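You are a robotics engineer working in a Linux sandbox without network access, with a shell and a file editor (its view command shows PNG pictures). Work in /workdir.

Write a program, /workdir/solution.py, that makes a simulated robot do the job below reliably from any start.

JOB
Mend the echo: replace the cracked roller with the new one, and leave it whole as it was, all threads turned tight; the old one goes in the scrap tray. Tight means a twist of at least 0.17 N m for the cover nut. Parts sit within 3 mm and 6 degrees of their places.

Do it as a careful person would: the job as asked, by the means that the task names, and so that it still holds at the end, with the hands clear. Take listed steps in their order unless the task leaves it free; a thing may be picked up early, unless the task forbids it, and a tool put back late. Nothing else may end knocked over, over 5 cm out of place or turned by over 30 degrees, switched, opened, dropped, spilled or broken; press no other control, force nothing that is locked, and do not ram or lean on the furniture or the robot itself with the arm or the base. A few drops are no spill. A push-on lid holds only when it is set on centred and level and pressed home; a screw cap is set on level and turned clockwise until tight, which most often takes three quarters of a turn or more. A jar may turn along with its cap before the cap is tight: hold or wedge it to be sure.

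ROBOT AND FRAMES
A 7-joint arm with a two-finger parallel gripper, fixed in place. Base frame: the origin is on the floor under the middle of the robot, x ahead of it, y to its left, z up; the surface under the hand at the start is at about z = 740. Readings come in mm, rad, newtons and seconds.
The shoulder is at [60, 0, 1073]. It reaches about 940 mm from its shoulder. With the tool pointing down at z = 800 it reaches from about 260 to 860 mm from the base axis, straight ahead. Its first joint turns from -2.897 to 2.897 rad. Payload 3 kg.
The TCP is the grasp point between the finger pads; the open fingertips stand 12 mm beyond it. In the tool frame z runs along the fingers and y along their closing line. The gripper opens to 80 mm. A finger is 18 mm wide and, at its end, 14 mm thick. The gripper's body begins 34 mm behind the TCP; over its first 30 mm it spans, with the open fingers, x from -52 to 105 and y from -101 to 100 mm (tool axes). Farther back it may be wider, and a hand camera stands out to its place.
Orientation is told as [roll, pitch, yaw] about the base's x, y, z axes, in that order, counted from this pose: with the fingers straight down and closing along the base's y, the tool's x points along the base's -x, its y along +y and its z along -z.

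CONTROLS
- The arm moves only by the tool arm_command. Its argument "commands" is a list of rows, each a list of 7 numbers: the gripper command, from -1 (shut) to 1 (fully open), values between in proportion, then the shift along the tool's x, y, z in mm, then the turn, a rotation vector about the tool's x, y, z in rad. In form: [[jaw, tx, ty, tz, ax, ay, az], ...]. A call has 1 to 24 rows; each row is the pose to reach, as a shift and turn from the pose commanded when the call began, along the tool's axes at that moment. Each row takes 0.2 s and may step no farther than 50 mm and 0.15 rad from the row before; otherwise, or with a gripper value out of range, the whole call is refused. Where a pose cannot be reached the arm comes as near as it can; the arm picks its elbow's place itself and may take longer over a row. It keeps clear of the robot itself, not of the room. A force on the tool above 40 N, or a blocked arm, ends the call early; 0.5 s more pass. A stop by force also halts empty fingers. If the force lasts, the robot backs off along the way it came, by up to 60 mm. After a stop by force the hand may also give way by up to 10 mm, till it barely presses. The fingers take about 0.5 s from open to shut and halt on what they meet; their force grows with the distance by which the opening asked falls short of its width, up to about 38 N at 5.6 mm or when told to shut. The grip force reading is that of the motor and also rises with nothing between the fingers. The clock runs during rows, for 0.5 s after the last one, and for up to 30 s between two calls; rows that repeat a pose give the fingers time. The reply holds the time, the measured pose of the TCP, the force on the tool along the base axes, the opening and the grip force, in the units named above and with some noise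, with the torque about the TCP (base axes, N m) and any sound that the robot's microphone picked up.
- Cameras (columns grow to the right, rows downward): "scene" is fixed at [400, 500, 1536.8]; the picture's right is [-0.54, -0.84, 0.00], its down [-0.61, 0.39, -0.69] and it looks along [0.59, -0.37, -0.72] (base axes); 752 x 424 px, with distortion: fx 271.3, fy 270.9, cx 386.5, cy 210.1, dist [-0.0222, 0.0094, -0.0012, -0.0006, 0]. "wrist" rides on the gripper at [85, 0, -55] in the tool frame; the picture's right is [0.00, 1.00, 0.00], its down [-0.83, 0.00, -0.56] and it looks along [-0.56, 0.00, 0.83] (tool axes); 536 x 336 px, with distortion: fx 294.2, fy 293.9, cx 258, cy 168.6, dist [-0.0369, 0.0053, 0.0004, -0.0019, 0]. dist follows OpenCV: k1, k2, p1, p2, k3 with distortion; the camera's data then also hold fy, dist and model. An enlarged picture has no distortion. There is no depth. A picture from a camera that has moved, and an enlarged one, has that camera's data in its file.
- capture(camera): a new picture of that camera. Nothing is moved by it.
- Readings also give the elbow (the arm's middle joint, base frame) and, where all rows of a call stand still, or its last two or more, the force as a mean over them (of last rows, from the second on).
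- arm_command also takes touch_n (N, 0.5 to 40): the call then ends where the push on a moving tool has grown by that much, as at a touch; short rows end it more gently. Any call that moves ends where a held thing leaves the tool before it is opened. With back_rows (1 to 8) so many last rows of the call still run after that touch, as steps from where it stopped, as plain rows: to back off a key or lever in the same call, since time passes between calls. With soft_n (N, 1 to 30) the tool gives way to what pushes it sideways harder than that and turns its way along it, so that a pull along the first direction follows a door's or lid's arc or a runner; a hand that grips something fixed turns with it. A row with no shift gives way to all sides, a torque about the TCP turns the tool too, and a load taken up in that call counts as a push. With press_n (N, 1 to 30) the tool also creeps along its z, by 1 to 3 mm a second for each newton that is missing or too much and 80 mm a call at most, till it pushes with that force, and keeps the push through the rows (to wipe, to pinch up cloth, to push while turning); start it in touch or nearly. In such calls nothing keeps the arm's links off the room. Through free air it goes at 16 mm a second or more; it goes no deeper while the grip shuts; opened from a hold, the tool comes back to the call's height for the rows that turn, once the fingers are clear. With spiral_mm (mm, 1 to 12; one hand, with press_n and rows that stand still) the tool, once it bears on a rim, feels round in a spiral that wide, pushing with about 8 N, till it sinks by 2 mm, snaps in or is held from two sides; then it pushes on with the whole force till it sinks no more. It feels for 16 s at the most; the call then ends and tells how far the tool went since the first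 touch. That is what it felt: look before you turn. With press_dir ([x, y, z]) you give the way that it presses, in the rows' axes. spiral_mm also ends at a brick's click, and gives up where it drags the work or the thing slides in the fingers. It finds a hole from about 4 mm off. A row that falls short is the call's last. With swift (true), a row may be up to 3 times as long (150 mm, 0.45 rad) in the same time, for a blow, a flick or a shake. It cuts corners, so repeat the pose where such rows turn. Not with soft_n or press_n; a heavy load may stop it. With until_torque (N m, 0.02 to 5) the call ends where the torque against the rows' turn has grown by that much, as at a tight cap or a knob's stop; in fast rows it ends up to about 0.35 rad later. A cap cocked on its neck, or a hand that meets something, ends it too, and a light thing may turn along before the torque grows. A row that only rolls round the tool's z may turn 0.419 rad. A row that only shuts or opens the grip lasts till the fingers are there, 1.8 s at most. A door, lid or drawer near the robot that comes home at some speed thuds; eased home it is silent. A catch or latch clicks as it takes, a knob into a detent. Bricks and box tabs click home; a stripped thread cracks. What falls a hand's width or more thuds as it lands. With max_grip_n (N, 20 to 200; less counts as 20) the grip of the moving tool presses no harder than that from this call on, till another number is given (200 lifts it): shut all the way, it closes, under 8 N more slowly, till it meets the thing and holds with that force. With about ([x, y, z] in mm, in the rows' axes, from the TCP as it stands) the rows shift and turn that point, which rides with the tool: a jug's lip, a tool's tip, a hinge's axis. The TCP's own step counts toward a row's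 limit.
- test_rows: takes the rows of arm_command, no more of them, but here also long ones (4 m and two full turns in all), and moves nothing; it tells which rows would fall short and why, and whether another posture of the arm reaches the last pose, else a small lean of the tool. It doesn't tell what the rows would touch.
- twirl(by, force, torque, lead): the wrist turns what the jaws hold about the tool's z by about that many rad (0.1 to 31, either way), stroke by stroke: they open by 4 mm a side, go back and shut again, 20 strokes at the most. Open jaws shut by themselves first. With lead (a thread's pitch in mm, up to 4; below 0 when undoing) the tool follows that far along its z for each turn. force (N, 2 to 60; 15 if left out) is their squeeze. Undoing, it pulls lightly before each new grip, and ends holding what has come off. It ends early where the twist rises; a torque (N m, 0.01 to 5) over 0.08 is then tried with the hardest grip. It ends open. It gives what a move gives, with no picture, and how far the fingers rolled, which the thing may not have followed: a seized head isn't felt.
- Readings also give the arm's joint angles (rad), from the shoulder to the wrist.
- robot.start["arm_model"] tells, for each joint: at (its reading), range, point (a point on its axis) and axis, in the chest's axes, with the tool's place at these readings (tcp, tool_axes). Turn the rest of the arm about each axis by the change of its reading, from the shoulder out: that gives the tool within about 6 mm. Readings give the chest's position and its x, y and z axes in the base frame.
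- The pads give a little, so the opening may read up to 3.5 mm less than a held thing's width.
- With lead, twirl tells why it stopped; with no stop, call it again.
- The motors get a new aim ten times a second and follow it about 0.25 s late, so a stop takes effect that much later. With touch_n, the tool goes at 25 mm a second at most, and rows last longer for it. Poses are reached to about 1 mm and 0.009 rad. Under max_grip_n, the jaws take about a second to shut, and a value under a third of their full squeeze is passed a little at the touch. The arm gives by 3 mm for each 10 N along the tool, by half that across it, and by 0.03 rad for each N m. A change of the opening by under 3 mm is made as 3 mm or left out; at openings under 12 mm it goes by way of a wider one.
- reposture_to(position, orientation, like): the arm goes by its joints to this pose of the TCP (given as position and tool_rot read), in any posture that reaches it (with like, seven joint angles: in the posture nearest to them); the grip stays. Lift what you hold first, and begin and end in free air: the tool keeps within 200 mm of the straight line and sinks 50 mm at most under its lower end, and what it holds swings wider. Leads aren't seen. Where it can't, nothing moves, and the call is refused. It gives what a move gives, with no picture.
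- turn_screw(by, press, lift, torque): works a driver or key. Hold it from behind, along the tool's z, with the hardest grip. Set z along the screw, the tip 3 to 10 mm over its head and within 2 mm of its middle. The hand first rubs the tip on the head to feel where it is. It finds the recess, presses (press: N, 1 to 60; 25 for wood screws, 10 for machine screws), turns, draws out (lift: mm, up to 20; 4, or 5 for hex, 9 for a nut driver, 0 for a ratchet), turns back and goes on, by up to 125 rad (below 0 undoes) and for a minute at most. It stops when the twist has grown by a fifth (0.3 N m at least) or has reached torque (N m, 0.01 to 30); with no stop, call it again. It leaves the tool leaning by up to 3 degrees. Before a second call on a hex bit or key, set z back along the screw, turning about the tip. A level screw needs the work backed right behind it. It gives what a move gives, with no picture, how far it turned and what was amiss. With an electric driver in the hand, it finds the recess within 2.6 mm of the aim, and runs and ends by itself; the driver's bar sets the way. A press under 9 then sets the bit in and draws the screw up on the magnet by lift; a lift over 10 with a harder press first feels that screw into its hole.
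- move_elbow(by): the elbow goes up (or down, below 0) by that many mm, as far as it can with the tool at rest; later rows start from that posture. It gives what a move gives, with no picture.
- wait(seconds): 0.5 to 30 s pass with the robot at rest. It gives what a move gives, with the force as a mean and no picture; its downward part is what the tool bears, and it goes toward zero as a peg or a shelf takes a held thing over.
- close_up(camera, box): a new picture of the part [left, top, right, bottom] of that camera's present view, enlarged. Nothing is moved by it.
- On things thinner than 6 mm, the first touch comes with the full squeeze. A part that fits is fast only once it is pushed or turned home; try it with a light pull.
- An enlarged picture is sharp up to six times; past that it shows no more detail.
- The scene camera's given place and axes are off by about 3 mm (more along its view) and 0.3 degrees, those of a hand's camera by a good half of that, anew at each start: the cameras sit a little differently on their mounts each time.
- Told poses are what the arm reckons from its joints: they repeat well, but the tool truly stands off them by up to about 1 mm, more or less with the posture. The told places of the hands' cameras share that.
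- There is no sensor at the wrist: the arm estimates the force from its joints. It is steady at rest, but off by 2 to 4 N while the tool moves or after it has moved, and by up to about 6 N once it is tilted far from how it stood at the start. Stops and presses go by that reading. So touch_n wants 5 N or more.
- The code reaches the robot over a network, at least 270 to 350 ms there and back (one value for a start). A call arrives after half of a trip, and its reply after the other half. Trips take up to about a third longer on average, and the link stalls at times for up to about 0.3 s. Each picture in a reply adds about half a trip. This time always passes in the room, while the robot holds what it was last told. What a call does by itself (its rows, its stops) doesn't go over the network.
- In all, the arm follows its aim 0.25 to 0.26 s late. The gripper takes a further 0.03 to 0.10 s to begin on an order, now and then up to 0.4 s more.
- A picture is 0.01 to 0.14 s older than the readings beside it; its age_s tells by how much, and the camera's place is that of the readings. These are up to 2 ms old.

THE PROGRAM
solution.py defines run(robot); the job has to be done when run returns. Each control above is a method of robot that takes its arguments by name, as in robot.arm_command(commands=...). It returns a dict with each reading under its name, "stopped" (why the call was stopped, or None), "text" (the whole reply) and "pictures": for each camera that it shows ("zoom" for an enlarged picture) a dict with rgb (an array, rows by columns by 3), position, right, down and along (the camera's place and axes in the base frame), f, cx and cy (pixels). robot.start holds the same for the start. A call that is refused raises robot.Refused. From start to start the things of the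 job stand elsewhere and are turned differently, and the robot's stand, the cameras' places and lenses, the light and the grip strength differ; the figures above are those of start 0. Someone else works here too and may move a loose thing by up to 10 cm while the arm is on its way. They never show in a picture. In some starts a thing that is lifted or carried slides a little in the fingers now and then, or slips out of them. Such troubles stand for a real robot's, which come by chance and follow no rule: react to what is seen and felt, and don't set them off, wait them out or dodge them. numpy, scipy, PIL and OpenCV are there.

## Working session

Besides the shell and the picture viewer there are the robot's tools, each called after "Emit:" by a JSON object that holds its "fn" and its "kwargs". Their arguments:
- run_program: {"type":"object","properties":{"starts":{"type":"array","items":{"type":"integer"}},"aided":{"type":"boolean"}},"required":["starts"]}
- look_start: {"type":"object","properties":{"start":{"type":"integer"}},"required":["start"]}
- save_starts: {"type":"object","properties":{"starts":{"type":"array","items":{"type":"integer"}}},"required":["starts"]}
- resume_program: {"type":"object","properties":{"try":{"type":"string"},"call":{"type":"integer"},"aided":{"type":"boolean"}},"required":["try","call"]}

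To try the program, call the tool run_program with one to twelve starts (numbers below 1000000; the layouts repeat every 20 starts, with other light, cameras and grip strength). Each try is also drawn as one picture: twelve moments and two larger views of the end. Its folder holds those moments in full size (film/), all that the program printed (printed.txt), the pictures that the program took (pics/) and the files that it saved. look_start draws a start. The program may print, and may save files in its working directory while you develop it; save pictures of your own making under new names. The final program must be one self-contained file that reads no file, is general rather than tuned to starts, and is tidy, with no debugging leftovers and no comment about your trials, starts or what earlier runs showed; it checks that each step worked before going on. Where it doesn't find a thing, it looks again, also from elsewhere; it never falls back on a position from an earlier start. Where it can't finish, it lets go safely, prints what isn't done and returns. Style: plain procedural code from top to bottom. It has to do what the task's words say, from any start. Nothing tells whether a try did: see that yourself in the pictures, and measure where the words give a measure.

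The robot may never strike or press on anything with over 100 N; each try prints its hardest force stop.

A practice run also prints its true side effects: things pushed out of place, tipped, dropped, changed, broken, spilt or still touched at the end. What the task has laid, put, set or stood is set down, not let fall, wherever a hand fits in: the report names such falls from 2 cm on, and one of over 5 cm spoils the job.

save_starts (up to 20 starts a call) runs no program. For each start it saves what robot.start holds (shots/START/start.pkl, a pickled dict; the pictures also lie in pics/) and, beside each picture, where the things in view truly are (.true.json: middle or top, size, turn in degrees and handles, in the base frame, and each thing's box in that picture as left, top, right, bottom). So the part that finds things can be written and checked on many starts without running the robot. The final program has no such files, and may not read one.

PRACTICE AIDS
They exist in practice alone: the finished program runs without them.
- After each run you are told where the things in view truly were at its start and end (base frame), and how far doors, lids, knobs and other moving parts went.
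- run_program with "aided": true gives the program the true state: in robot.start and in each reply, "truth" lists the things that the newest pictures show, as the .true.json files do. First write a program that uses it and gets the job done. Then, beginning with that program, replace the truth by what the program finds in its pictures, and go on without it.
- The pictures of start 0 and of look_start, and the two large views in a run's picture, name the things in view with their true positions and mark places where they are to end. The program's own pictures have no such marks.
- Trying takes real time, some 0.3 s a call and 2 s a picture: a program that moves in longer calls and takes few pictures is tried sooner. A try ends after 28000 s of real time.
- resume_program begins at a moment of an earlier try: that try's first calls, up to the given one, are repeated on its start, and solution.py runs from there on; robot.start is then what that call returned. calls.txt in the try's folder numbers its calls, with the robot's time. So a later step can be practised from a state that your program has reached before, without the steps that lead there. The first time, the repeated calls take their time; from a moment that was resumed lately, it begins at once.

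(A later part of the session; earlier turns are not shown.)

```bash
cd /workdir && cat src/a_head.py src/b_vision.py
```

```text
"""Replace the tape echo's cracked pinch roller.

The nuts, the head cover and the roller's cap come off and are set aside, the cracked roller goes
into the scrap tray, and the echo is put together again around the new roller. Every step looks for
its part first and again afterwards, and is done over until the part is where it belongs.
Lengths are in mm and angles in rad. Places on the echo are told in its own frame: the origin is the
middle of the deck, x runs along the cover and y towards the rear.
"""
from contextlib import suppress
from types import SimpleNamespace

import cv2
import numpy as np
from scipy.ndimage import gaussian_filter1d, map_coordinates
from scipy.spatial.transform import Rotation

UP = np.array([0.0, 0.0, 1.0])
FINGERS_DOWN = np.diag([-1.0, 1.0, -1.0])
SHOULDER = np.array([60.0, 0.0])
SHOULDER_Z = 1073.0

TABLE_Z = 740.0
DECK_Z = 802.0
DECK_HALF = (116.0, 76.0)
STUDS = ((-98.0, -25.0), (98.0, -25.0))
SPINDLE = (36.0, -25.0)
COVER_MIDDLE = (0.0, -25.0)
NUT_SPOTS = ((-46.0, 27.0), (52.0, 28.0))
CAP_SPOT = (4.0, 27.0)
TAPE_LOOP = ((-72, -9), (67, -9), (101, 19), (73, 61), (-62, 63), (-101, 20), (-72, -9))
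# The echo's body, knobs, tape guides, heads, capstan, spindle and studs: x, y, half x, half y, top.
FIXTURES = ((0, 0, 119, 79, DECK_Z), (48, -85, 43, 5, 785),
            (-59.5, 59.5, 6, 6, 815), (70, 57.5, 6, 6, 815), (-97.5, 20.5, 6, 6, 815), (97.5, 21.5, 6, 6, 815),
            (-56, -16.5, 5, 5, 814), (-33, -16.5, 5, 5, 814), (-9.5, -16.5, 5, 5, 814), (36, -6, 2, 2, 820),
            (36, -25, 2, 2, 827), (-98, -25, 4, 4, 847), (98, -25, 4, 4, 847))
THREAD_STROKES = 12
TRAVEL_Z = 900.0
LEAN_RANGE = (-0.5, 0.95)
LEAST_SCORE = 0.43
RULED_OUT = 1000.0
CELL = 4.0
MAP_HALF = 1000.0

# width: the opening read when the part is held. grip: the TCP's height over its middle. squeeze: in newtons.
# seat: the height of its middle when fitted. tip: the same when it stands on the tip of its pin.
# above, below: the round edges seen from there, each as (radius, depth, side, weight); side 1 is brighter
# inside, -1 darker and 0 either, and an edge of weight -1 must not show. wall: the depths under the top
# between which the part has its full radius.
NUT = SimpleNamespace(radius=11.65, height=15.0, width=23.0, grip=8.5, squeeze=200, seat=843.5, tip=854.5,
                      above=((11.65, 0, 0, 1.5), (2.77, 0, -1, 1.5), (7.0, 0, 0, -1)),
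                      below=((11.65, 5, 0, 1), (7.0, 0, 0, 1), (2.77, 0, -1, 1)), wall=(0.0, 10.0))
CAP = SimpleNamespace(radius=9.0, height=12.0, width=17.0, grip=9.0, squeeze=30, seat=825.0, tip=833.0,
                      above=((8.0, 0, 0, 1.5), (9.0, 1, 0, 1.5), (2.6, 0, -1, -1)),
                      below=((9.0, 0, 0, 1), (2.6, 0, -1, 1)), wall=(1.0, 12.3))
ROLLER_FACE = ((15.5, 0.5, 0, 1), (8.04, 0, 1, 1), (4.1, 0, -1, 1))
ROLLER = SimpleNamespace(radius=15.5, height=14.0, width=30.4, grip=7.6, squeeze=25, seat=811.0, tip=834.0,
                         above=ROLLER_FACE, below=ROLLER_FACE, wall=(0.5, 13.5))
COVER = SimpleNamespace(radius=25.0, height=20.0, width=49.5, grip=5.5, squeeze=25, seat=826.0, tip=840.0)

S = SimpleNamespace()


class Setback(Exception):
    """A step went wrong and can be tried again."""


class Unfinished(Exception):
    """The job cannot go on."""


class Missing(Unfinished):
    """A part is nowhere to be seen."""


# ---------------------------------------------------------------- geometry

def wrap(angle):
    return (angle + np.pi) % (2 * np.pi) - np.pi


def heading(angle):
    return np.array([np.cos(angle), np.sin(angle), 0.0])


def unit(vectors):
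    return vectors / np.maximum(np.linalg.norm(vectors, axis=-1, keepdims=True), 1e-9)


def turn_z(angle):
    return Rotation.from_euler('z', angle).as_matrix()


def euler_axes(angles):
    return Rotation.from_euler('xyz', angles).as_matrix()


def tool_axes(yaw, pitch=0.0):
    return euler_axes([0.0, pitch, yaw]) @ FINGERS_DOWN


def yaw_of(axes):
    return np.arctan2(axes[1, 0], axes[0, 0])


def azimuth(point):
    return np.arctan2(point[1] - SHOULDER[1], point[0] - SHOULDER[0])


def reach_of(points):
    return np.linalg.norm(np.asarray(points)[..., :2] - SHOULDER, axis=-1)


def at_height(points, z):
    points = np.asarray(points, float)[..., :2]
    return np.concatenate([points, np.full(points.shape[:-1] + (1,), z)], -1)


def placed(points, pose):
    """Points of a thing that stands at pose, which is x, y and yaw, in the base frame."""
    return points @ turn_z(pose[2]).T + at_height(pose, 0.0)


def on_echo(place, z):
    return placed(at_height(place, z), S.echo)


def in_echo_frame(points):
    return (points - at_height(S.echo, 0.0)) @ turn_z(S.echo[2])


def echo_offset(point, place):
    """How far a point is from being over a place on the echo."""
    return np.linalg.norm(in_echo_frame(point)[:2] - place)


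def square_grid(middle, half, step, z):
    line = np.arange(-half, half + step / 2, step)
    return at_height(np.stack(np.meshgrid(middle[0] + line, middle[1] + line), -1), z)


def block(xs, ys, zs, step):
    """Points no more than step apart that fill a box, given by its ranges along x, y and z."""
    lines = [np.linspace(low, high, int(np.ceil((high - low) / step)) + 1) for low, high in (xs, ys, zs)]
    return np.stack(np.meshgrid(*lines), -1).reshape(-1, 3)


# ---------------------------------------------------------------- pictures and edges

def view_of(picture, on_hand=True):
    """A picture with its camera as told, and the pose of the hand that carries it."""
    return SimpleNamespace(
        rgb=picture['rgb'], grey=picture['rgb'].astype(np.float32) @ np.float32([0.5, 0.4, 0.1]),
        told_eye=np.array(picture['position'], float),
        told_axes=np.array([picture['right'], picture['down'], picture['along']], float).T,
        focal=np.array([picture['f'], picture.get('fy', picture['f'])]),
        centre=np.array([picture['cx'], picture['cy']]) - 0.5, dist=picture.get('dist', np.zeros(5)),
        on_hand=on_hand, position=S.position, axes=S.axes, opening=S.opening)


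def eye_of(view):
    return view.told_eye + view.axes @ S.mount[:3] * view.on_hand


def project(view, points):
    """Pixels of points in the base frame, with the hand camera's mounting error taken out."""
    axes = Rotation.from_rotvec(view.axes @ S.mount[3:] * view.on_hand).as_matrix() @ view.told_axes
    local = (points - eye_of(view)) @ axes
    depth = np.maximum(local[..., 2], 1.0)
    x, y = np.clip(local[..., 0] / depth, -2, 2), np.clip(local[..., 1] / depth, -2, 2)
    k1, k2, p1, p2, k3 = view.dist
    r2 = x * x + y * y
    scale = 1 + r2 * (k1 + r2 * (k2 + r2 * k3))
    bent = np.stack([x * scale + 2 * p1 * x * y + p2 * (r2 + 2 * x * x),
                     y * scale + 2 * p2 * x * y + p1 * (r2 + 2 * y * y)], -1)
    return np.where(local[..., 2:] > 1, bent * view.focal + view.centre, -1e4)


def shown(view, points, pixels, margin=2):
    """Which of the points are inside the picture and not behind a finger."""
    rows, columns = view.grey.shape
    inside = (pixels > margin).all(-1) & (pixels < np.array([columns, rows]) - 1 - margin).all(-1)
    if not view.on_hand:
        return inside
    eye = (eye_of(view) - view.position) @ view.axes
    ray = (points - eye_of(view)) @ view.axes
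    share = -eye[0] / np.minimum(ray[..., 0], -1e-6)
    hit = eye + share[..., None] * ray
    return inside & ~((share < 0.9) & (hit[..., 2] < 22) & (abs(hit[..., 1]) > view.opening / 2 - 6))


def sample(image, pixels):
    """Image values at an array (rows, columns, 2) of pixel places."""
    return cv2.remap(image, pixels.astype(np.float32), None, cv2.INTER_LINEAR, borderMode=cv2.BORDER_REPLICATE)


def gradient(grey, blur):
    smooth = cv2.GaussianBlur(np.log(grey + 20), (0, 0), blur)
    return np.dstack([cv2.Sobel(smooth, cv2.CV_32F, 1, 0), cv2.Sobel(smooth, cv2.CV_32F, 0, 1)]) * blur / 8


def edge_pixels(view, points, tangents):
    """Pixels of an outline and the normals that point to its left, which is a top face's inside."""
    pixels = project(view, points)
    along = unit(project(view, points + 0.2 * tangents) - pixels)
    return pixels, np.stack([along[..., 1], -along[..., 0]], -1)


def edge_support(view, slopes, outline):
    """How well each of many outlines lies on the picture's edges, from 0 to 1, for edges in four directions."""
    points, tangents, sides, weights = outline
    pixels, normals = edge_pixels(view, points, tangents)
    slope = sample(slopes, pixels)
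    across = (slope * normals).sum(-1)
    along2 = (slope * slope).sum(-1) - across ** 2
    support = across ** 2 / (across ** 2 + 4 * along2 + 0.018 ** 2) * (across * sides >= 0)
    seen = weights * shown(view, points, pixels)
    shares = (normals @ np.array([(1, 0.7, 0, -0.7), (0, 0.7, 1, 0.7)])) ** 2
    found, sought, whole = ((values[:, None] @ shares)[:, 0]
                            for values in (support * seen, seen.clip(0), weights.clip(0)))
    return found / np.maximum(sought, 0.8 * whole + 1e-6)


def find_edges(view, outline, reach):
    """The strongest edge within reach (pixels) of each point of an outline, and how many were sought."""
    points, tangents, sides, weights = outline
    pixels, normals = edge_pixels(view, points, tangents)
    index = np.flatnonzero(shown(view, points, pixels, reach + 2) & (weights > 0))
    pixels, normals, sides = pixels[index], normals[index], sides[index, None]
    steps = np.arange(-reach - 2, reach + 2.1, 0.25)
    lines = pixels[:, None] + steps[:, None] * normals[:, None]
    aside = normals[:, None, ::-1] * [1, -1]
    profile = sum(map_coordinates(view.grey, np.moveaxis(lines + k * aside, -1, 0)[::-1], order=1, mode='nearest')
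                  for k in (-1, 0, 1)) / 3
    slope = 4 * gaussian_filter1d(profile, 3, axis=1, order=1)
    slope = np.where(sides == 0, abs(slope), slope * sides)
    best = np.argmax(slope[:, 8:-8], axis=1) + 8
    before, peak, after = (slope[np.arange(len(index)), best + k] for k in (-1, 0, 1))
    offset = steps[best] + 0.125 * (before - after) / np.minimum(before - 2 * peak + after, -1e-6)
    good = (peak > 1 + 0.02 * profile.mean(1)) & (peak > before) & (peak > after)
    return index[good], (pixels + offset[:, None] * normals)[good], normals[good], len(index)


def fit_edges(views, outline_of, start, spread, reaches):
    """Fit the numbers of outline_of(numbers, view) to the edges in the views.

    spread is how far each number may be from its start. Returns the numbers, the share of the
    visible outline that was found on an edge, and how many points that is.
    """
    start, spread = np.array(start, float), np.array(spread, float)
    numbers = start.copy()
    for reach in reaches:
        edges = [find_edges(view, outline_of(numbers, view), reach) for view in views]

        def misfit(trial):
            return np.concatenate([((project(view, outline_of(trial, view)[0][index]) - pixels) * normals).sum(-1)
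                                   for view, (index, pixels, normals, _) in zip(views, edges)])

        for _ in range(5):
            errors = misfit(numbers)
            jacobian = np.array([misfit(numbers + 0.01 * step) - errors for step in np.diag(spread)]).T / 0.01
            trust = 1 / (1 + (errors / (0.2 * reach)) ** 2)
            normal = jacobian.T @ (jacobian * trust[:, None]) + np.eye(len(spread))
            numbers -= spread * np.linalg.solve(normal, jacobian.T @ (errors * trust) + (numbers - start) / spread)
    found = int((abs(misfit(numbers)) < 0.4 * reaches[-1]).sum())
    return numbers, found / max(1, sum(edge[3] for edge in edges)), found


def polyline(corners, step, value, z):
    """Points and tangents along level, straight edges, and a value repeated for each."""
    points, tangents = [], []
    for a, b in zip(at_height(corners[:-1], z), at_height(corners[1:], z)):
        count = max(1, round(np.linalg.norm(b - a) / step))
        points += [a + (b - a) * (i + 0.5) / count for i in range(count)]
        tangents += [unit(b - a)] * count
    return np.array(points), np.array(tangents), np.full(len(points), value)


# ---------------------------------------------------------------- the echo

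DECK_EDGES = polyline(np.array([(-1, -1), (1, -1), (1, 1), (-1, 1), (-1, -1)]) * DECK_HALF, 4.0, 1, DECK_Z)


def deck_outline(pose, view=None):
    """The deck's edges for a pose; a fourth number raises them."""
    points, tangents, sides = DECK_EDGES
    return placed(points, pose) + sum(pose[3:]) * UP, tangents @ turn_z(pose[2]).T, sides, np.ones(len(sides))


def deck_candidates(views, count=4):
    """Poses at which a bright rectangle of the deck's size and height shows in the views."""
    grid = square_grid((0, 0), 900, 3.0, DECK_Z)
    field, seen = np.zeros(grid.shape[:2] + (2,), np.float32), np.zeros(grid.shape[:2], np.float32)
    for view in views:
        pixels = project(view, grid)
        visible = shown(view, grid, pixels, 5)
        slope = gradient(sample(cv2.GaussianBlur(view.grey, (0, 0), 0.7), pixels), 1.3)
        field += visible[..., None] * slope / (np.linalg.norm(slope, axis=-1, keepdims=True) + 0.08)
        seen += visible
    field /= np.sqrt(np.maximum(seen, 1))[..., None]
    best, best_yaw = np.zeros_like(seen), np.zeros_like(seen)
    for yaw in np.arange(0, np.pi, np.pi / 60):
        points, tangents = deck_outline((0, 0, yaw))[:2]
        kernel = np.zeros((97, 97, 2), np.float32)
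        cells = np.round(points[:, :2] / 3).astype(int) + 48
        np.add.at(kernel, (cells[:, 1], cells[:, 0]), np.cross(UP, tangents)[:, :2])
        score = sum(cv2.filter2D(field[..., k], -1, kernel[..., k]) for k in (0, 1))
        best_yaw[score > best] = yaw
        best = np.maximum(best, score)
    best[(reach_of(grid) < 250) | (reach_of(grid) > 850)] = 0
    poses = []
    for _ in range(count):
        cell = np.unravel_index(np.argmax(best), best.shape)
        poses.append(np.array([*grid[cell][:2], best_yaw[cell]]))
        best[np.linalg.norm(grid - grid[cell], axis=-1) < 50] = 0
    return poses


def find_deck(views):
    """The deck's pose, up to a half turn, and the share of its outline that the best view confirms."""
    results = []
    for pose in deck_candidates(views):
        for view in views:
            fitted, share, found = fit_edges([view], deck_outline, [*pose, 0], (5, 5, 0.05, 5), (7, 4, 3))
            results.append((min(share, found / len(DECK_EDGES[0]) / 0.8), fitted[:3]))
    share, pose = max(results, key=lambda result: result[0])
    return pose, share


def face_front(views, pose):
    """Turn a deck pose by half a turn if the dark cover lies on its rear half."""
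    strip = np.stack(np.meshgrid(np.arange(-60, 61, 5.0), np.arange(-35, -19, 5.0)), -1)
    brightness = []
    for yaw in (pose[2], pose[2] + np.pi):
        points = placed(at_height(strip, COVER.seat + COVER.height / 2), (pose[0], pose[1], yaw))
        values = [sample(view.grey, project(view, points))[shown(view, points, project(view, points))]
                  for view in views]
        brightness.append(np.median(np.concatenate(values)))
    return np.array([pose[0], pose[1], wrap(pose[2] + np.pi * (brightness[0] > brightness[1]))])


def calibrate(views):
    """Fit the echo's pose and the hand camera's mounting error to the deck as seen from all sides."""
    def outline_of(numbers, view):
        S.mount = numbers[3:]
        return deck_outline(numbers[:3])

    numbers, share, _ = fit_edges(views, outline_of, [*S.echo, *S.mount],
                                  (5, 5, 0.05, 2, 2, 3, 0.005, 0.005, 0.005), (9, 6, 3, 2))
    S.echo, S.mount = numbers[:3], numbers[3:]
    return share
```

```bash
cd /workdir && cat src/c_parts.py src/d_plan.py
```

```text
# ---------------------------------------------------------------- the table and the loose things

def echo_distance(points, knobs=11.0):
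    """Level distance from the echo's body and the knobs on its front; below 0 over it."""
    outside = abs(in_echo_frame(points)[..., :2] + (0, knobs / 2)) - (120, 80 + knobs / 2)
    return np.linalg.norm(np.maximum(outside, 0), axis=-1) + np.minimum(outside.max(-1), 0)


def behind_echo(eye, points):
    crossings = [points + (eye - points) * (z - points[..., 2:]) / (eye[2] - points[..., 2:])
                 for z in (TABLE_Z + 25, DECK_Z)]
    return (echo_distance(points) < 0) | (echo_distance(crossings[0]) < 0) | (echo_distance(crossings[1]) < 0)


def colours_at(view, points):
    """Log colours at a grid of points on the table, and where the view shows them."""
    pixels = project(view, points)
    colours = np.log(sample(cv2.GaussianBlur(view.rgb.astype(np.float32), (0, 0), 1.2), pixels) + 5)
    return colours, shown(view, points, pixels, 4) & ~behind_echo(eye_of(view), points)


def distance_map(mask):
    return cv2.distanceTransform(np.uint8(mask), cv2.DIST_L2, 5) * CELL


def map_cells(values, points):
    last = len(values) - 1
    cells = np.clip(np.round((points[..., :2] / MAP_HALF + 1) * last / 2).astype(int), 0, last)
    return cells[..., 1], cells[..., 0]


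def map_value(values, points):
    return values[map_cells(values, points)]


def map_table(views):
    """Map the table by its colour: the bare room round each spot, and where the hand may meet clutter."""
    grid = square_grid((0, 0), MAP_HALF, CELL, TABLE_Z)
    gap = echo_distance(grid)
    layers = [colours_at(view, grid) for view in views]
    near = np.concatenate([(colours[..., 0] - colours[..., 2])[seen & (gap > 25) & (gap < 130)]
                           for colours, seen in layers])
    counts, bounds = np.histogram(near, np.arange(-0.5, 0.7, 0.01))
    tint = bounds[np.argmax(gaussian_filter1d(counts.astype(float), 2))] + 0.005
    bare = np.zeros(gap.shape, bool)
    clutter = np.float32((reach_of(grid) > 450) & (gap > 30))
    for colours, seen in layers:
        warmth = colours[..., 0] - colours[..., 2] - tint
        plain = seen & (abs(warmth) < 0.07) & (np.linalg.norm(np.gradient(colours[..., 1]), axis=0) < 0.06)
        bare |= plain
        if plain.any():
            light_wood = (colours[..., 0] > np.median(colours[..., 0][plain])) & ~is_red(colours)
            clutter = np.where(seen & (warmth > 0.3), 0.1 * light_wood, clutter)
    bare = cv2.morphologyEx(np.uint8(bare), cv2.MORPH_OPEN, np.ones((5, 5), np.uint8))
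    _, labels, stats, _ = cv2.connectedComponentsWithStats(bare, connectivity=4)
    bare = np.isin(labels, [k for k in np.unique(labels[gap < 60]) if k and stats[k, cv2.CC_STAT_AREA] > 400])
    if not bare.any():
        raise Unfinished('no bare table was found')
    hull = cv2.convexHull(np.argwhere(bare)[:, ::-1].astype(np.int32))
    S.room = distance_map(bare)
    S.on_table = distance_map(cv2.fillConvexPoly(np.zeros(gap.shape, np.uint8), hull, 1) == 0) < 25
    clutter = cv2.morphologyEx(np.float32(clutter * ~bare), cv2.MORPH_OPEN, np.ones((9, 9), np.uint8))
    S.clutter = cv2.morphologyEx(clutter, cv2.MORPH_CLOSE, np.ones((15, 15), np.uint8)) * ~bare
    S.clutter_depth = distance_map(S.clutter > 0.5)


def is_red(colours):
    red, green, blue = np.moveaxis(colours, -1, 0)
    return (red - green > 0.42) & (red - green > 1.25 * (green - blue))


def find_tray(view):
    """The red tray's pose and area, and whether the view shows all of it; None if it shows none."""
    grid = square_grid(eye_of(view), 600, 3.0, TABLE_Z + 13)
    colours, seen = colours_at(view, grid)
    red = np.uint8(is_red(colours) & seen & map_value(S.on_table, grid))
    red = cv2.morphologyEx(red, cv2.MORPH_CLOSE, np.ones((5, 5), np.uint8))
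    best = None
    for contour in cv2.findContours(red, cv2.RETR_EXTERNAL, cv2.CHAIN_APPROX_NONE)[0]:
        middle, sides, angle = cv2.minAreaRect(np.float32(grid[contour[:, 0, 1], contour[:, 0, 0], :2]))
        area = 9 * cv2.contourArea(contour)
        if area > 2500 and max(sides) < 140 and (best is None or area > best.area):
            best = SimpleNamespace(pose=np.array([*middle, np.radians(angle)]), area=area,
                                   whole=min(sides) > 92 and area > 0.8 * sides[0] * sides[1])
    return best


# ---------------------------------------------------------------- the parts in pictures

def round_outline(part, middles, axes, eye):
    """The edges of round parts as seen from eye: points, tangents, sides and weights."""
    middles, axis = middles[..., None, :], axes[..., None, :, 2]
    sight = eye - middles
    upper = (sight * axis).sum(-1, keepdims=True) > 0
    axis = np.where(upper, axis, -axis)
    over = (sight * axis).sum(-1, keepdims=True)
    flat = sight - over * axis
    toward = unit(flat)
    aside = np.cross(axis, toward)
    tables = [np.array([(*ring, angle, 0) for ring in rings
                        for angle in np.linspace(0, 2 * np.pi, 48 // len(rings), endpoint=False)]
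                       + [(part.radius, far, 0, 1, angle, 1) for angle in np.linspace(-1.1, 1.1, 12)]
                       + [(part.radius, depth, 0, 1, angle, 2) for angle in (-1.5, 1.5)
                          for depth in np.linspace(near + 2, far - 2, 4)])
              for rings, (near, far) in ((part.above, part.wall), (part.below, part.height - np.flip(part.wall)))]
    radius, depth, sides, weights, angle, kind = np.split(np.where(upper, *tables), 6, axis=-1)
    points = middles + (part.height / 2 - depth) * axis + radius * (np.cos(angle) * toward + np.sin(angle) * aside)
    tangents = np.where(kind == 2, axis, np.cos(angle) * aside - np.sin(angle) * toward)
    distance = np.linalg.norm(sight, axis=-1, keepdims=True)
    wall = np.clip((np.linalg.norm(flat, axis=-1, keepdims=True) - part.radius) / distance / 0.3, 0, 1)
    face = np.clip((over - part.height / 2) / distance / 0.2, 0, 1)
    weights *= np.where(kind > 0, wall, np.where((radius < 0.8 * part.radius) | (np.cos(angle) > 0), face, depth != 1))
    return points, tangents, sides[..., 0], weights[..., 0]


def cover_edges():
    """Points, tangents and thicknesses of the end frames and ears, and of the clear hood's long edges."""
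    half = [polyline(np.array(corners, float), step, thickness, z) for corners, step, thickness, z in (
        ([(79.5, 13), (79.5, 25), (73.5, 25), (73.5, -25), (79.5, -25), (79.5, -13)], 5.0, 3.0, 10.0),
        ([(82, -12), (110, -12), (110, 12), (82, 12)], 5.0, 3.0, 10.0),
        ([(70, 25), (-70, 25)], 14.0, 0.0, 10.0), ([(70, 25), (-70, 25)], 20.0, 0.0, -10.0))]
    points, tangents, thicknesses = (np.concatenate(column) for column in zip(*half))
    return np.vstack([points, points * [-1, -1, 1]]), np.vstack([tangents, -tangents]), np.tile(thicknesses, 2)


COVER_EDGES = cover_edges()


def cover_outline(middles, axes, eye):
    points, tangents, thicknesses = COVER_EDGES
    points = middles[..., None, :] + points @ np.swapaxes(axes, -1, -2)
    tangents = np.broadcast_to(tangents @ np.swapaxes(axes, -1, -2), points.shape)
    up = axes[..., None, :, 2]
    facing = ((eye - points) * np.cross(tangents, up)).sum(-1) > 0
    return points - (facing * thicknesses)[..., None] * up, tangents, np.zeros(facing.shape), np.ones(facing.shape)


def part_outline(part, middles, axes, view):
    if part is COVER:
        return cover_outline(middles, axes, eye_of(view))
    return round_outline(part, middles, axes, eye_of(view))


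def pixels_per_mm(view, points):
    return view.focal[0] / np.median(np.linalg.norm(points - eye_of(view), axis=-1))


def pose_scores(views, part, middles, axes, grain):
    """How well the views confirm each of many poses of a part, from 0 to 1; grain is the error allowed.

    Of several views the best two count, each by its weakest direction, so that straight edges don't pass for a part.
    """
    scores = np.zeros((len(views), len(middles), 4))
    for view, row in zip(views, scores):
        slopes = gradient(view.grey, max(0.9, 0.6 * grain * pixels_per_mm(view, middles)))
        for first in range(0, len(middles), 2000):
            some = slice(first, first + 2000)
            row[some] = edge_support(view, slopes, part_outline(part, middles[some], axes[some], view))
    if len(views) == 1:
        return scores[0].mean(-1)
    return np.sqrt(np.sort(scores.min(-1).clip(0), axis=0)[-2:].prod(0))


def nudged(middles, axes, steps):
    return middles + steps[..., :3], Rotation.from_rotvec(steps[..., 3:]).as_matrix() @ axes


def fit_pose(views, part, middle, axes, freedom, grain):
    """The score, middle and axes of the pose that fits the views best.

    Each row of freedom is a shift and a turn by which the part may be off the given pose, either way.
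    """
    random = np.random.default_rng(0)
    freedom = np.array(freedom, float)
    count = 250 * len(freedom) ** 2
    best = np.zeros((1, len(freedom)))
    for spread, coarseness in ((1.0, 0.8), (0.3, 0.4), (0.15, 0.1), (0.06, 0.0)):
        tries = random.choice(best, count) + spread * random.uniform(-1, 1, (count, len(freedom)))
        tries = np.vstack([best, np.clip(tries, -1, 1)])
        scores = pose_scores(views, part, *nudged(middle, axes, tries @ freedom), grain + coarseness)
        best = tries[np.argsort(0.04 * np.linalg.norm(tries, axis=-1) - scores)[:round(100 * spread)]]
        best = np.vstack([best, np.zeros(len(freedom))])

    def outline_of(numbers, view):
        return part_outline(part, *nudged(middle, axes, numbers @ freedom), view)

    scale = pixels_per_mm(views[0], middle)
    numbers = fit_edges(views, outline_of, best[0], np.full(len(freedom), 0.1),
                        (max(2, round(0.6 * scale)), max(2, round(0.35 * scale))))[0]
    return (scores.max(), *nudged(middle, axes, numbers @ freedom))


def freedom_of(shifts=(), turns=()):
    return [[*shift, 0, 0, 0] for shift in shifts] + [[0, 0, 0, *turn] for turn in turns]


# ---------------------------------------------------------------- what stands on the table

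def seated_axes():
    """The axes of a fitted part. The cover's x points the way in which the hand faces while it holds it."""
    return turn_z(S.echo[2] + S.cover_side)


def new_item(name, part, place, spot=None, worn=False):
    """A part of the job, as fitted. place is where on the echo it belongs, spot where on the deck it waits."""
    return SimpleNamespace(name=name, part=part, place=place, spot=spot, worn=worn, lost=False, fast=True,
                           middle=on_echo(place, part.seat), axes=seated_axes(), strokes=THREAD_STROKES, misses=[])


def surface_of(part, step):
    """Points on a part in its own frame."""
    if part is COVER:
        return np.vstack([block((-80, 80), (-25, 25), (10, 10), step), block((-110, 110), (-12, 12), (10, 10), step),
                          block((-80, 80), (-25, -25), (-10, 8), step), block((-80, 80), (25, 25), (-10, 8), step)])
    radius, angle, z = block((0, part.radius / step), (0, 2 * np.pi * part.radius / step),
                             (-part.height / 2 / step, part.height / 2 / step), 1.0).T * step
    skin = (radius == radius.max()) | (abs(z) == z.max())
    radius[(part is NUT) & (z < -2.6)] *= 0.6
    return np.stack([radius * np.cos(angle / part.radius), radius * np.sin(angle / part.radius), z], -1)[skin]


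ECHO_POINTS = np.vstack([block((x - dx, x + dx), (y - dy, y + dy), (z, z), 1.3) for x, y, dx, dy, z in FIXTURES])
TAPE_POINTS = polyline(np.array(TAPE_LOOP, float), 1.0, 0, 812.0)[0]
TRAY_POINTS = block((-49, 49), (-49, 49), (TABLE_Z, TABLE_Z), 1.3)
TRAY_POINTS[:, 2] += np.where(abs(TRAY_POINTS[:, :2]).max(-1) > 45, 26, 4)


def height_map(but=None, tape=True):
    """The height of the table and of the known things on it, leaving out one part."""
    points = np.vstack([placed(ECHO_POINTS, S.echo), placed(TRAY_POINTS, S.tray)] + [placed(TAPE_POINTS, S.echo)] * tape
                       + [item.middle + surface_of(item.part, 1.3) @ item.axes.T for item in S.items
                          if item is not but and item is not S.held and not item.lost])
    ground = np.full((1001, 1001), TABLE_Z, np.float32)
    np.maximum.at(ground, map_cells(ground, points), points[:, 2])
    return ground


def widened(ground, margin):
    size = 2 * round(margin / 2) + 1
    return cv2.dilate(ground, cv2.getStructuringElement(cv2.MORPH_ELLIPSE, (size, size)))


def map_strangers():
    """The height to allow for whatever else stands on the table; the leaflets rise away from their feet."""
    strange = cv2.resize(np.uint8(S.room == 0), (1001, 1001)) & (widened(height_map(), 14) == TABLE_Z)
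    rise = cv2.resize(np.minimum(3 * S.clutter_depth, 120), (1001, 1001))
    S.strangers = TABLE_Z + 52 * cv2.morphologyEx(strange, cv2.MORPH_OPEN, np.ones((7, 7), np.uint8)) + rise


def headroom(ground, origins, offsets):
    """How far the lowest of some points is over the ground, for each of many origins."""
    points = origins[..., None, :] + offsets
    return (points[..., 2] - map_value(ground, points)).min(-1)


# ---------------------------------------------------------------- room for the hand

HAND_BODY = np.vstack([block((-52, 105), (-101, 101), (-34, -34), 8.0),
                       block((-70, -70), (-70, 70), (-240, -70), 14.0)])
HAND_BULK = block((-52, 105), (-101, 101), (-34, -34), 25.0)


def finger_points(opening):
    finger = np.vstack([block((-9, 9), (0, thickness), (z, z), 4.0)
                        for z, thickness in ((12, 14), (0, 16), (-12, 20), (-24, 24))]) + (0, opening / 2, 0)
    return np.vstack([finger, finger * (1, -1, 1)])


def wrist_turn(yaw, point):
    """A tool yaw counted from the arm's direction, within the last joint's range."""
    return wrap(yaw - azimuth(np.asarray(point).T) - 0.785) + 0.785


def posture_cost(tcps, yaw, pitch):
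    """How awkward a pose is for the arm: stretched, with a straight wrist or near the last joint's stop."""
    x, _, z = tool_axes(yaw, pitch).T
    outward = unit(at_height(tcps - at_height(SHOULDER, 0.0), 0.0))
    for _ in range(3):
        side = unit(outward - (outward @ z)[:, None] * z)
        span = tcps - 207 * z - 88 * side - at_height(SHOULDER, SHOULDER_Z)
        length = np.linalg.norm(span, axis=-1, keepdims=True)
        level = unit(at_height(span, 0.0))
        slope = np.arcsin(span[:, 2:] / length) - np.arccos(np.clip((length ** 2 + 47500) / (786 * length), -1, 1))
        outward = np.cos(slope + 0.21) * level + np.sin(slope + 0.21) * UP
    bend = np.arccos(outward @ z)
    turn = wrap(np.arctan2(np.cross(side, x) @ z, -side @ x) - 0.785) + 0.785
    beyond = (length[:, 0] > 705) | (np.maximum(abs(turn - 0.785), abs(wrist_turn(yaw, tcps) - 0.785)) > 2.45)
    return RULED_OUT * beyond + 30 * np.maximum(0, 0.3 - bend) + 1.5 * abs(turn - 0.4)


def clearance_maps(item):
    """For the fingers, the ground without a part at growing margins; last, the ground for the hand's body."""
    ground = height_map(but=item)
    return [height_map(item, tape=False), *(widened(ground, margin) for margin in (2, 5, 10)), widened(height_map(), 7)]


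def hand_cost(maps, tcps, yaw, pitch, opening):
    """How bad it is to have the hand at each of these places."""
    axes = tool_axes(yaw, pitch)
    body_room = headroom(maps[-1], tcps, HAND_BODY @ axes.T)
    cost = RULED_OUT * (body_room < 2) + 0.7 * np.maximum(0, 14 - body_room) + posture_cost(tcps, yaw, pitch)
    fingers, bulk = finger_points(opening) @ axes.T, HAND_BULK @ axes.T
    for ground, penalty in zip(maps, (RULED_OUT, 50, 12, 3)):
        cost += penalty * (headroom(ground, tcps, fingers) < 1)
    if pitch:
        cost += 40 * (headroom(S.strangers, tcps, bulk) < -20)
    return cost + 60 * map_value(S.clutter, tcps[:, None] + bulk).mean(-1)


def tilt_cost(tilt):
    """How bad it is to let go of a part so far from upright: it rights itself, lies down or stands on its head."""
    return np.interp(abs(tilt), (0, 0.5, 0.7, 1.9, 2.1, np.pi), (0, 15, 50, 70, 130, 150))


def levelling_pitch(part, axes_in_tool):
    """The tool's pitch at which a held part stands upright. A roller does so on either face."""
    x, _, z = axes_in_tool[:, 2]
    pitch = np.arctan2(x, -z)
    return wrap(2 * pitch - 0.4) / 2 + 0.2 if part is ROLLER else pitch


def closing_lines(item):
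    """The tool's yaws for gripping a part, each with its span between the fingers and the least that may shrink to."""
    part, axis = item.part, item.axes[:, 2]
    if part is COVER:
        return [(yaw_of(item.axes), part.width, part.width)]
    yaws = np.arange(0, 2 * np.pi, np.pi / 24) + (S.echo[2] if abs(axis[2]) > 0.97 else np.arctan2(axis[1], axis[0]))
    slants = np.arcsin(np.minimum([abs(axis @ heading(yaw + np.pi / 2)) for yaw in yaws], 1))
    spans = part.width * np.cos(slants) + part.height * np.sin(slants)
    return zip(yaws, spans, np.where(slants < 0.14, part.width, part.height))


def misses_near(item, middle):
    return [(yaw, pitch) for where, yaw, pitch in item.misses if np.linalg.norm(where - middle) < 8]


def choose_grasp(item):
    """The best way to take a part as it lies, so that it can be set down upright."""
    part, maps, options = item.part, clearance_maps(item), []
    grip = part.grip if abs(item.axes[2, 2]) > 0.9 else 3.0
    asides = np.arange(-48.0, 49.0, 12.0) if part is COVER else (-4.5, 0.0, 4.5)
    aside, lift = np.reshape(np.meshgrid(asides, (0.0, 1.5, 3.0, 4.5, 6.0)), (2, -1))
    for yaw, span, width in closing_lines(item):
        along = item.axes[:, 0] if part is COVER else heading(yaw)
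        tcps = item.middle + aside[:, None] * along + (grip + lift[:, None]) * UP
        for pitch in (0.0, 0.2, -0.2, 0.32, -0.32, -0.42, 0.45, 0.6, 0.75):
            level = levelling_pitch(part, tool_axes(yaw, pitch).T @ item.axes)
            left = level - np.clip(level, *LEAN_RANGE)
            tried = sum(abs(np.sin(yaw - a)) < 0.3 and abs(pitch - b) < 0.15 for a, b in misses_near(item, item.middle))
            cost = 12 * abs(pitch) + 1.5 * (span - width) + 30 * tried
            if width != part.width:
                cost += (95 + 90 * abs(item.axes[2, 2])) * (not item.worn)
            elif not item.worn:
                cost += 20 * (abs(level) > 0.1) + tilt_cost(left)
            for play in (10, 5):
                costs = cost + 3 * (lift + 10 - play) + 6.5 * np.sqrt(abs(aside))
                costs += hand_cost(maps, tcps, yaw, pitch, span + play)
                options.append(SimpleNamespace(cost=costs.min(), offset=tcps[np.argmin(costs)] - item.middle, yaw=yaw,
                                               pitch=pitch, span=span, width=width, opening=span + play))
    return min(options, key=lambda option: option.cost)


def resting_tcps(spots, floor, yaw, pitch):
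    """The TCPs at which the held part stands on a floor with its middle over the spots."""
    axes = tool_axes(yaw, pitch)
    lowest = (surface_of(S.held.part, 3.0) @ (axes @ S.held_axes).T)[:, 2].min()
    return at_height(spots, floor - lowest) - axes @ S.held_middle


def choose_place(spots, floor, spot_costs):
    """The best of some spots to stand the held part on, as upright as can be: cost, TCP, yaw and pitch."""
    item, maps, options = S.held, clearance_maps(S.held), []
    square = S.held_width == item.part.width
    level, yaws = levelling_pitch(item.part, S.held_axes) * square, S.tray[2] + np.arange(0, 2 * np.pi, np.pi / 12)
    grips = at_height(spots, floor + item.part.height / 2 + item.part.grip)
    taking = np.array([hand_cost(maps, grips, yaw, 0.0, item.part.width + 10) for yaw in yaws]) * (not item.worn)
    if item.part is not COVER:
        upright = square and LEAN_RANGE[0] <= level <= LEAN_RANGE[1]
        taking[:] = taking.min(0) + (0 if upright else 0.5 * np.minimum(taking, 100).mean(0))
    for pitch in np.unique(np.clip(level, *np.multiply(LEAN_RANGE, [[1.0], [0.9], [0.75], [0.3]]).T)):
        for yaw, taking_costs in zip(yaws, taking):
            axes, tcps = tool_axes(yaw, pitch), resting_tcps(spots, floor, yaw, pitch)
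            lowest = min((finger_points(0) @ axes[2]).min(), (HAND_BODY @ axes[2]).min() - 1.5)
            hover = np.clip(1.5 + floor - tcps[0, 2] - lowest, 0, 15)
            tcps += hover * UP
            outline = (S.held_middle + surface_of(item.part, 12.0) @ S.held_axes.T) @ axes.T
            costs = np.maximum(hand_cost(maps, tcps, yaw, pitch, S.opening + 10), taking_costs) + hover
            costs += spot_costs(tcps[:, None] + outline) + RULED_OUT * (headroom(maps[3], tcps, outline) < -3)
            costs += 5 * abs(wrist_turn(yaw, tcps) - wrist_turn(S.angles[2], S.position)) + tilt_cost(level - pitch)
            options.append((costs.min(), *tcps[np.argmin(costs)], yaw, pitch))
    cost, *tcp, yaw, pitch = min(options)
    return cost, np.array(tcp), yaw, pitch


def table_cost(item, outlines, start):
    """How bad it is to bring a part from start to each of these outlines on the table."""
    others = [other.middle for other in S.items if other is not item and other.middle[2] < TABLE_Z + 20]
    crowding = sum(np.maximum(0, 120 - np.linalg.norm(outlines - other, axis=-1).min(-1)) for other in others)
    room = map_value(S.room, outlines).min(-1)
    return (RULED_OUT * (room < 2) + 0.5 * np.maximum(0, 40 - room) + 0.12 * crowding
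            + 0.05 * np.linalg.norm(outlines.mean(1) - start, axis=-1))


def table_place():
    """Where and how the hand best stands the held part on the bare table."""
    spots = square_grid(S.position, 400, 16.0, TABLE_Z).reshape(-1, 3)
    spots = spots[(map_value(S.room, spots) > S.held.part.radius + 6) & (reach_of(spots) > 320)]
    return choose_place(spots, TABLE_Z, lambda outlines: table_cost(S.held, outlines, S.position))


def choose_drag(item):
    """The best way to slide the cover to where the hand has room to take it: shift, TCP, yaw and pitch."""
    maps, along, options = clearance_maps(item), yaw_of(item.axes), []
    shifts = square_grid((0, 0), 150, 10.0, 0.0).reshape(-1, 3)
    outline = item.middle + surface_of(COVER, 8.0) @ item.axes.T
    costs = hand_cost(maps, item.middle + COVER.grip * UP + shifts, along, 0.0, COVER.width + 10)
    costs += table_cost(item, shifts[:, None] + outline, item.middle) + 0.1 * np.linalg.norm(shifts, axis=-1)
    costs += sum(200 * (headroom(maps[0], share * shifts, outline) < -3) for share in np.linspace(0.2, 1, 5))
    shift = shifts[np.argmin(costs)]
    for yaw in (along - np.pi / 2, along + np.pi / 2):
        for pitch in (0.0, 0.2, -0.2, 0.32, -0.32, 0.45, 0.6):
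            tcp = item.middle + COVER.height / 2 * UP - 12 * tool_axes(yaw, pitch)[:, 2] + 9 * abs(np.sin(pitch)) * UP
            cost = hand_cost(maps, np.array([tcp, tcp + shift]), yaw, pitch, 60).sum() + 12 * abs(pitch)
            options.append((cost, *tcp, yaw, pitch))
    _, *tcp, yaw, pitch = min(options)
    return shift, np.array(tcp), yaw, pitch


def tray_place():
    """Where and how the hand best stands the held part in the tray."""
    spots = placed(square_grid((0, 0), 18, 6.0, 0.0).reshape(-1, 3), S.tray)
    return choose_place(spots, TABLE_Z + 4, lambda _: 0.2 * np.linalg.norm(spots[:, :2] - S.tray[:2], axis=-1))
```

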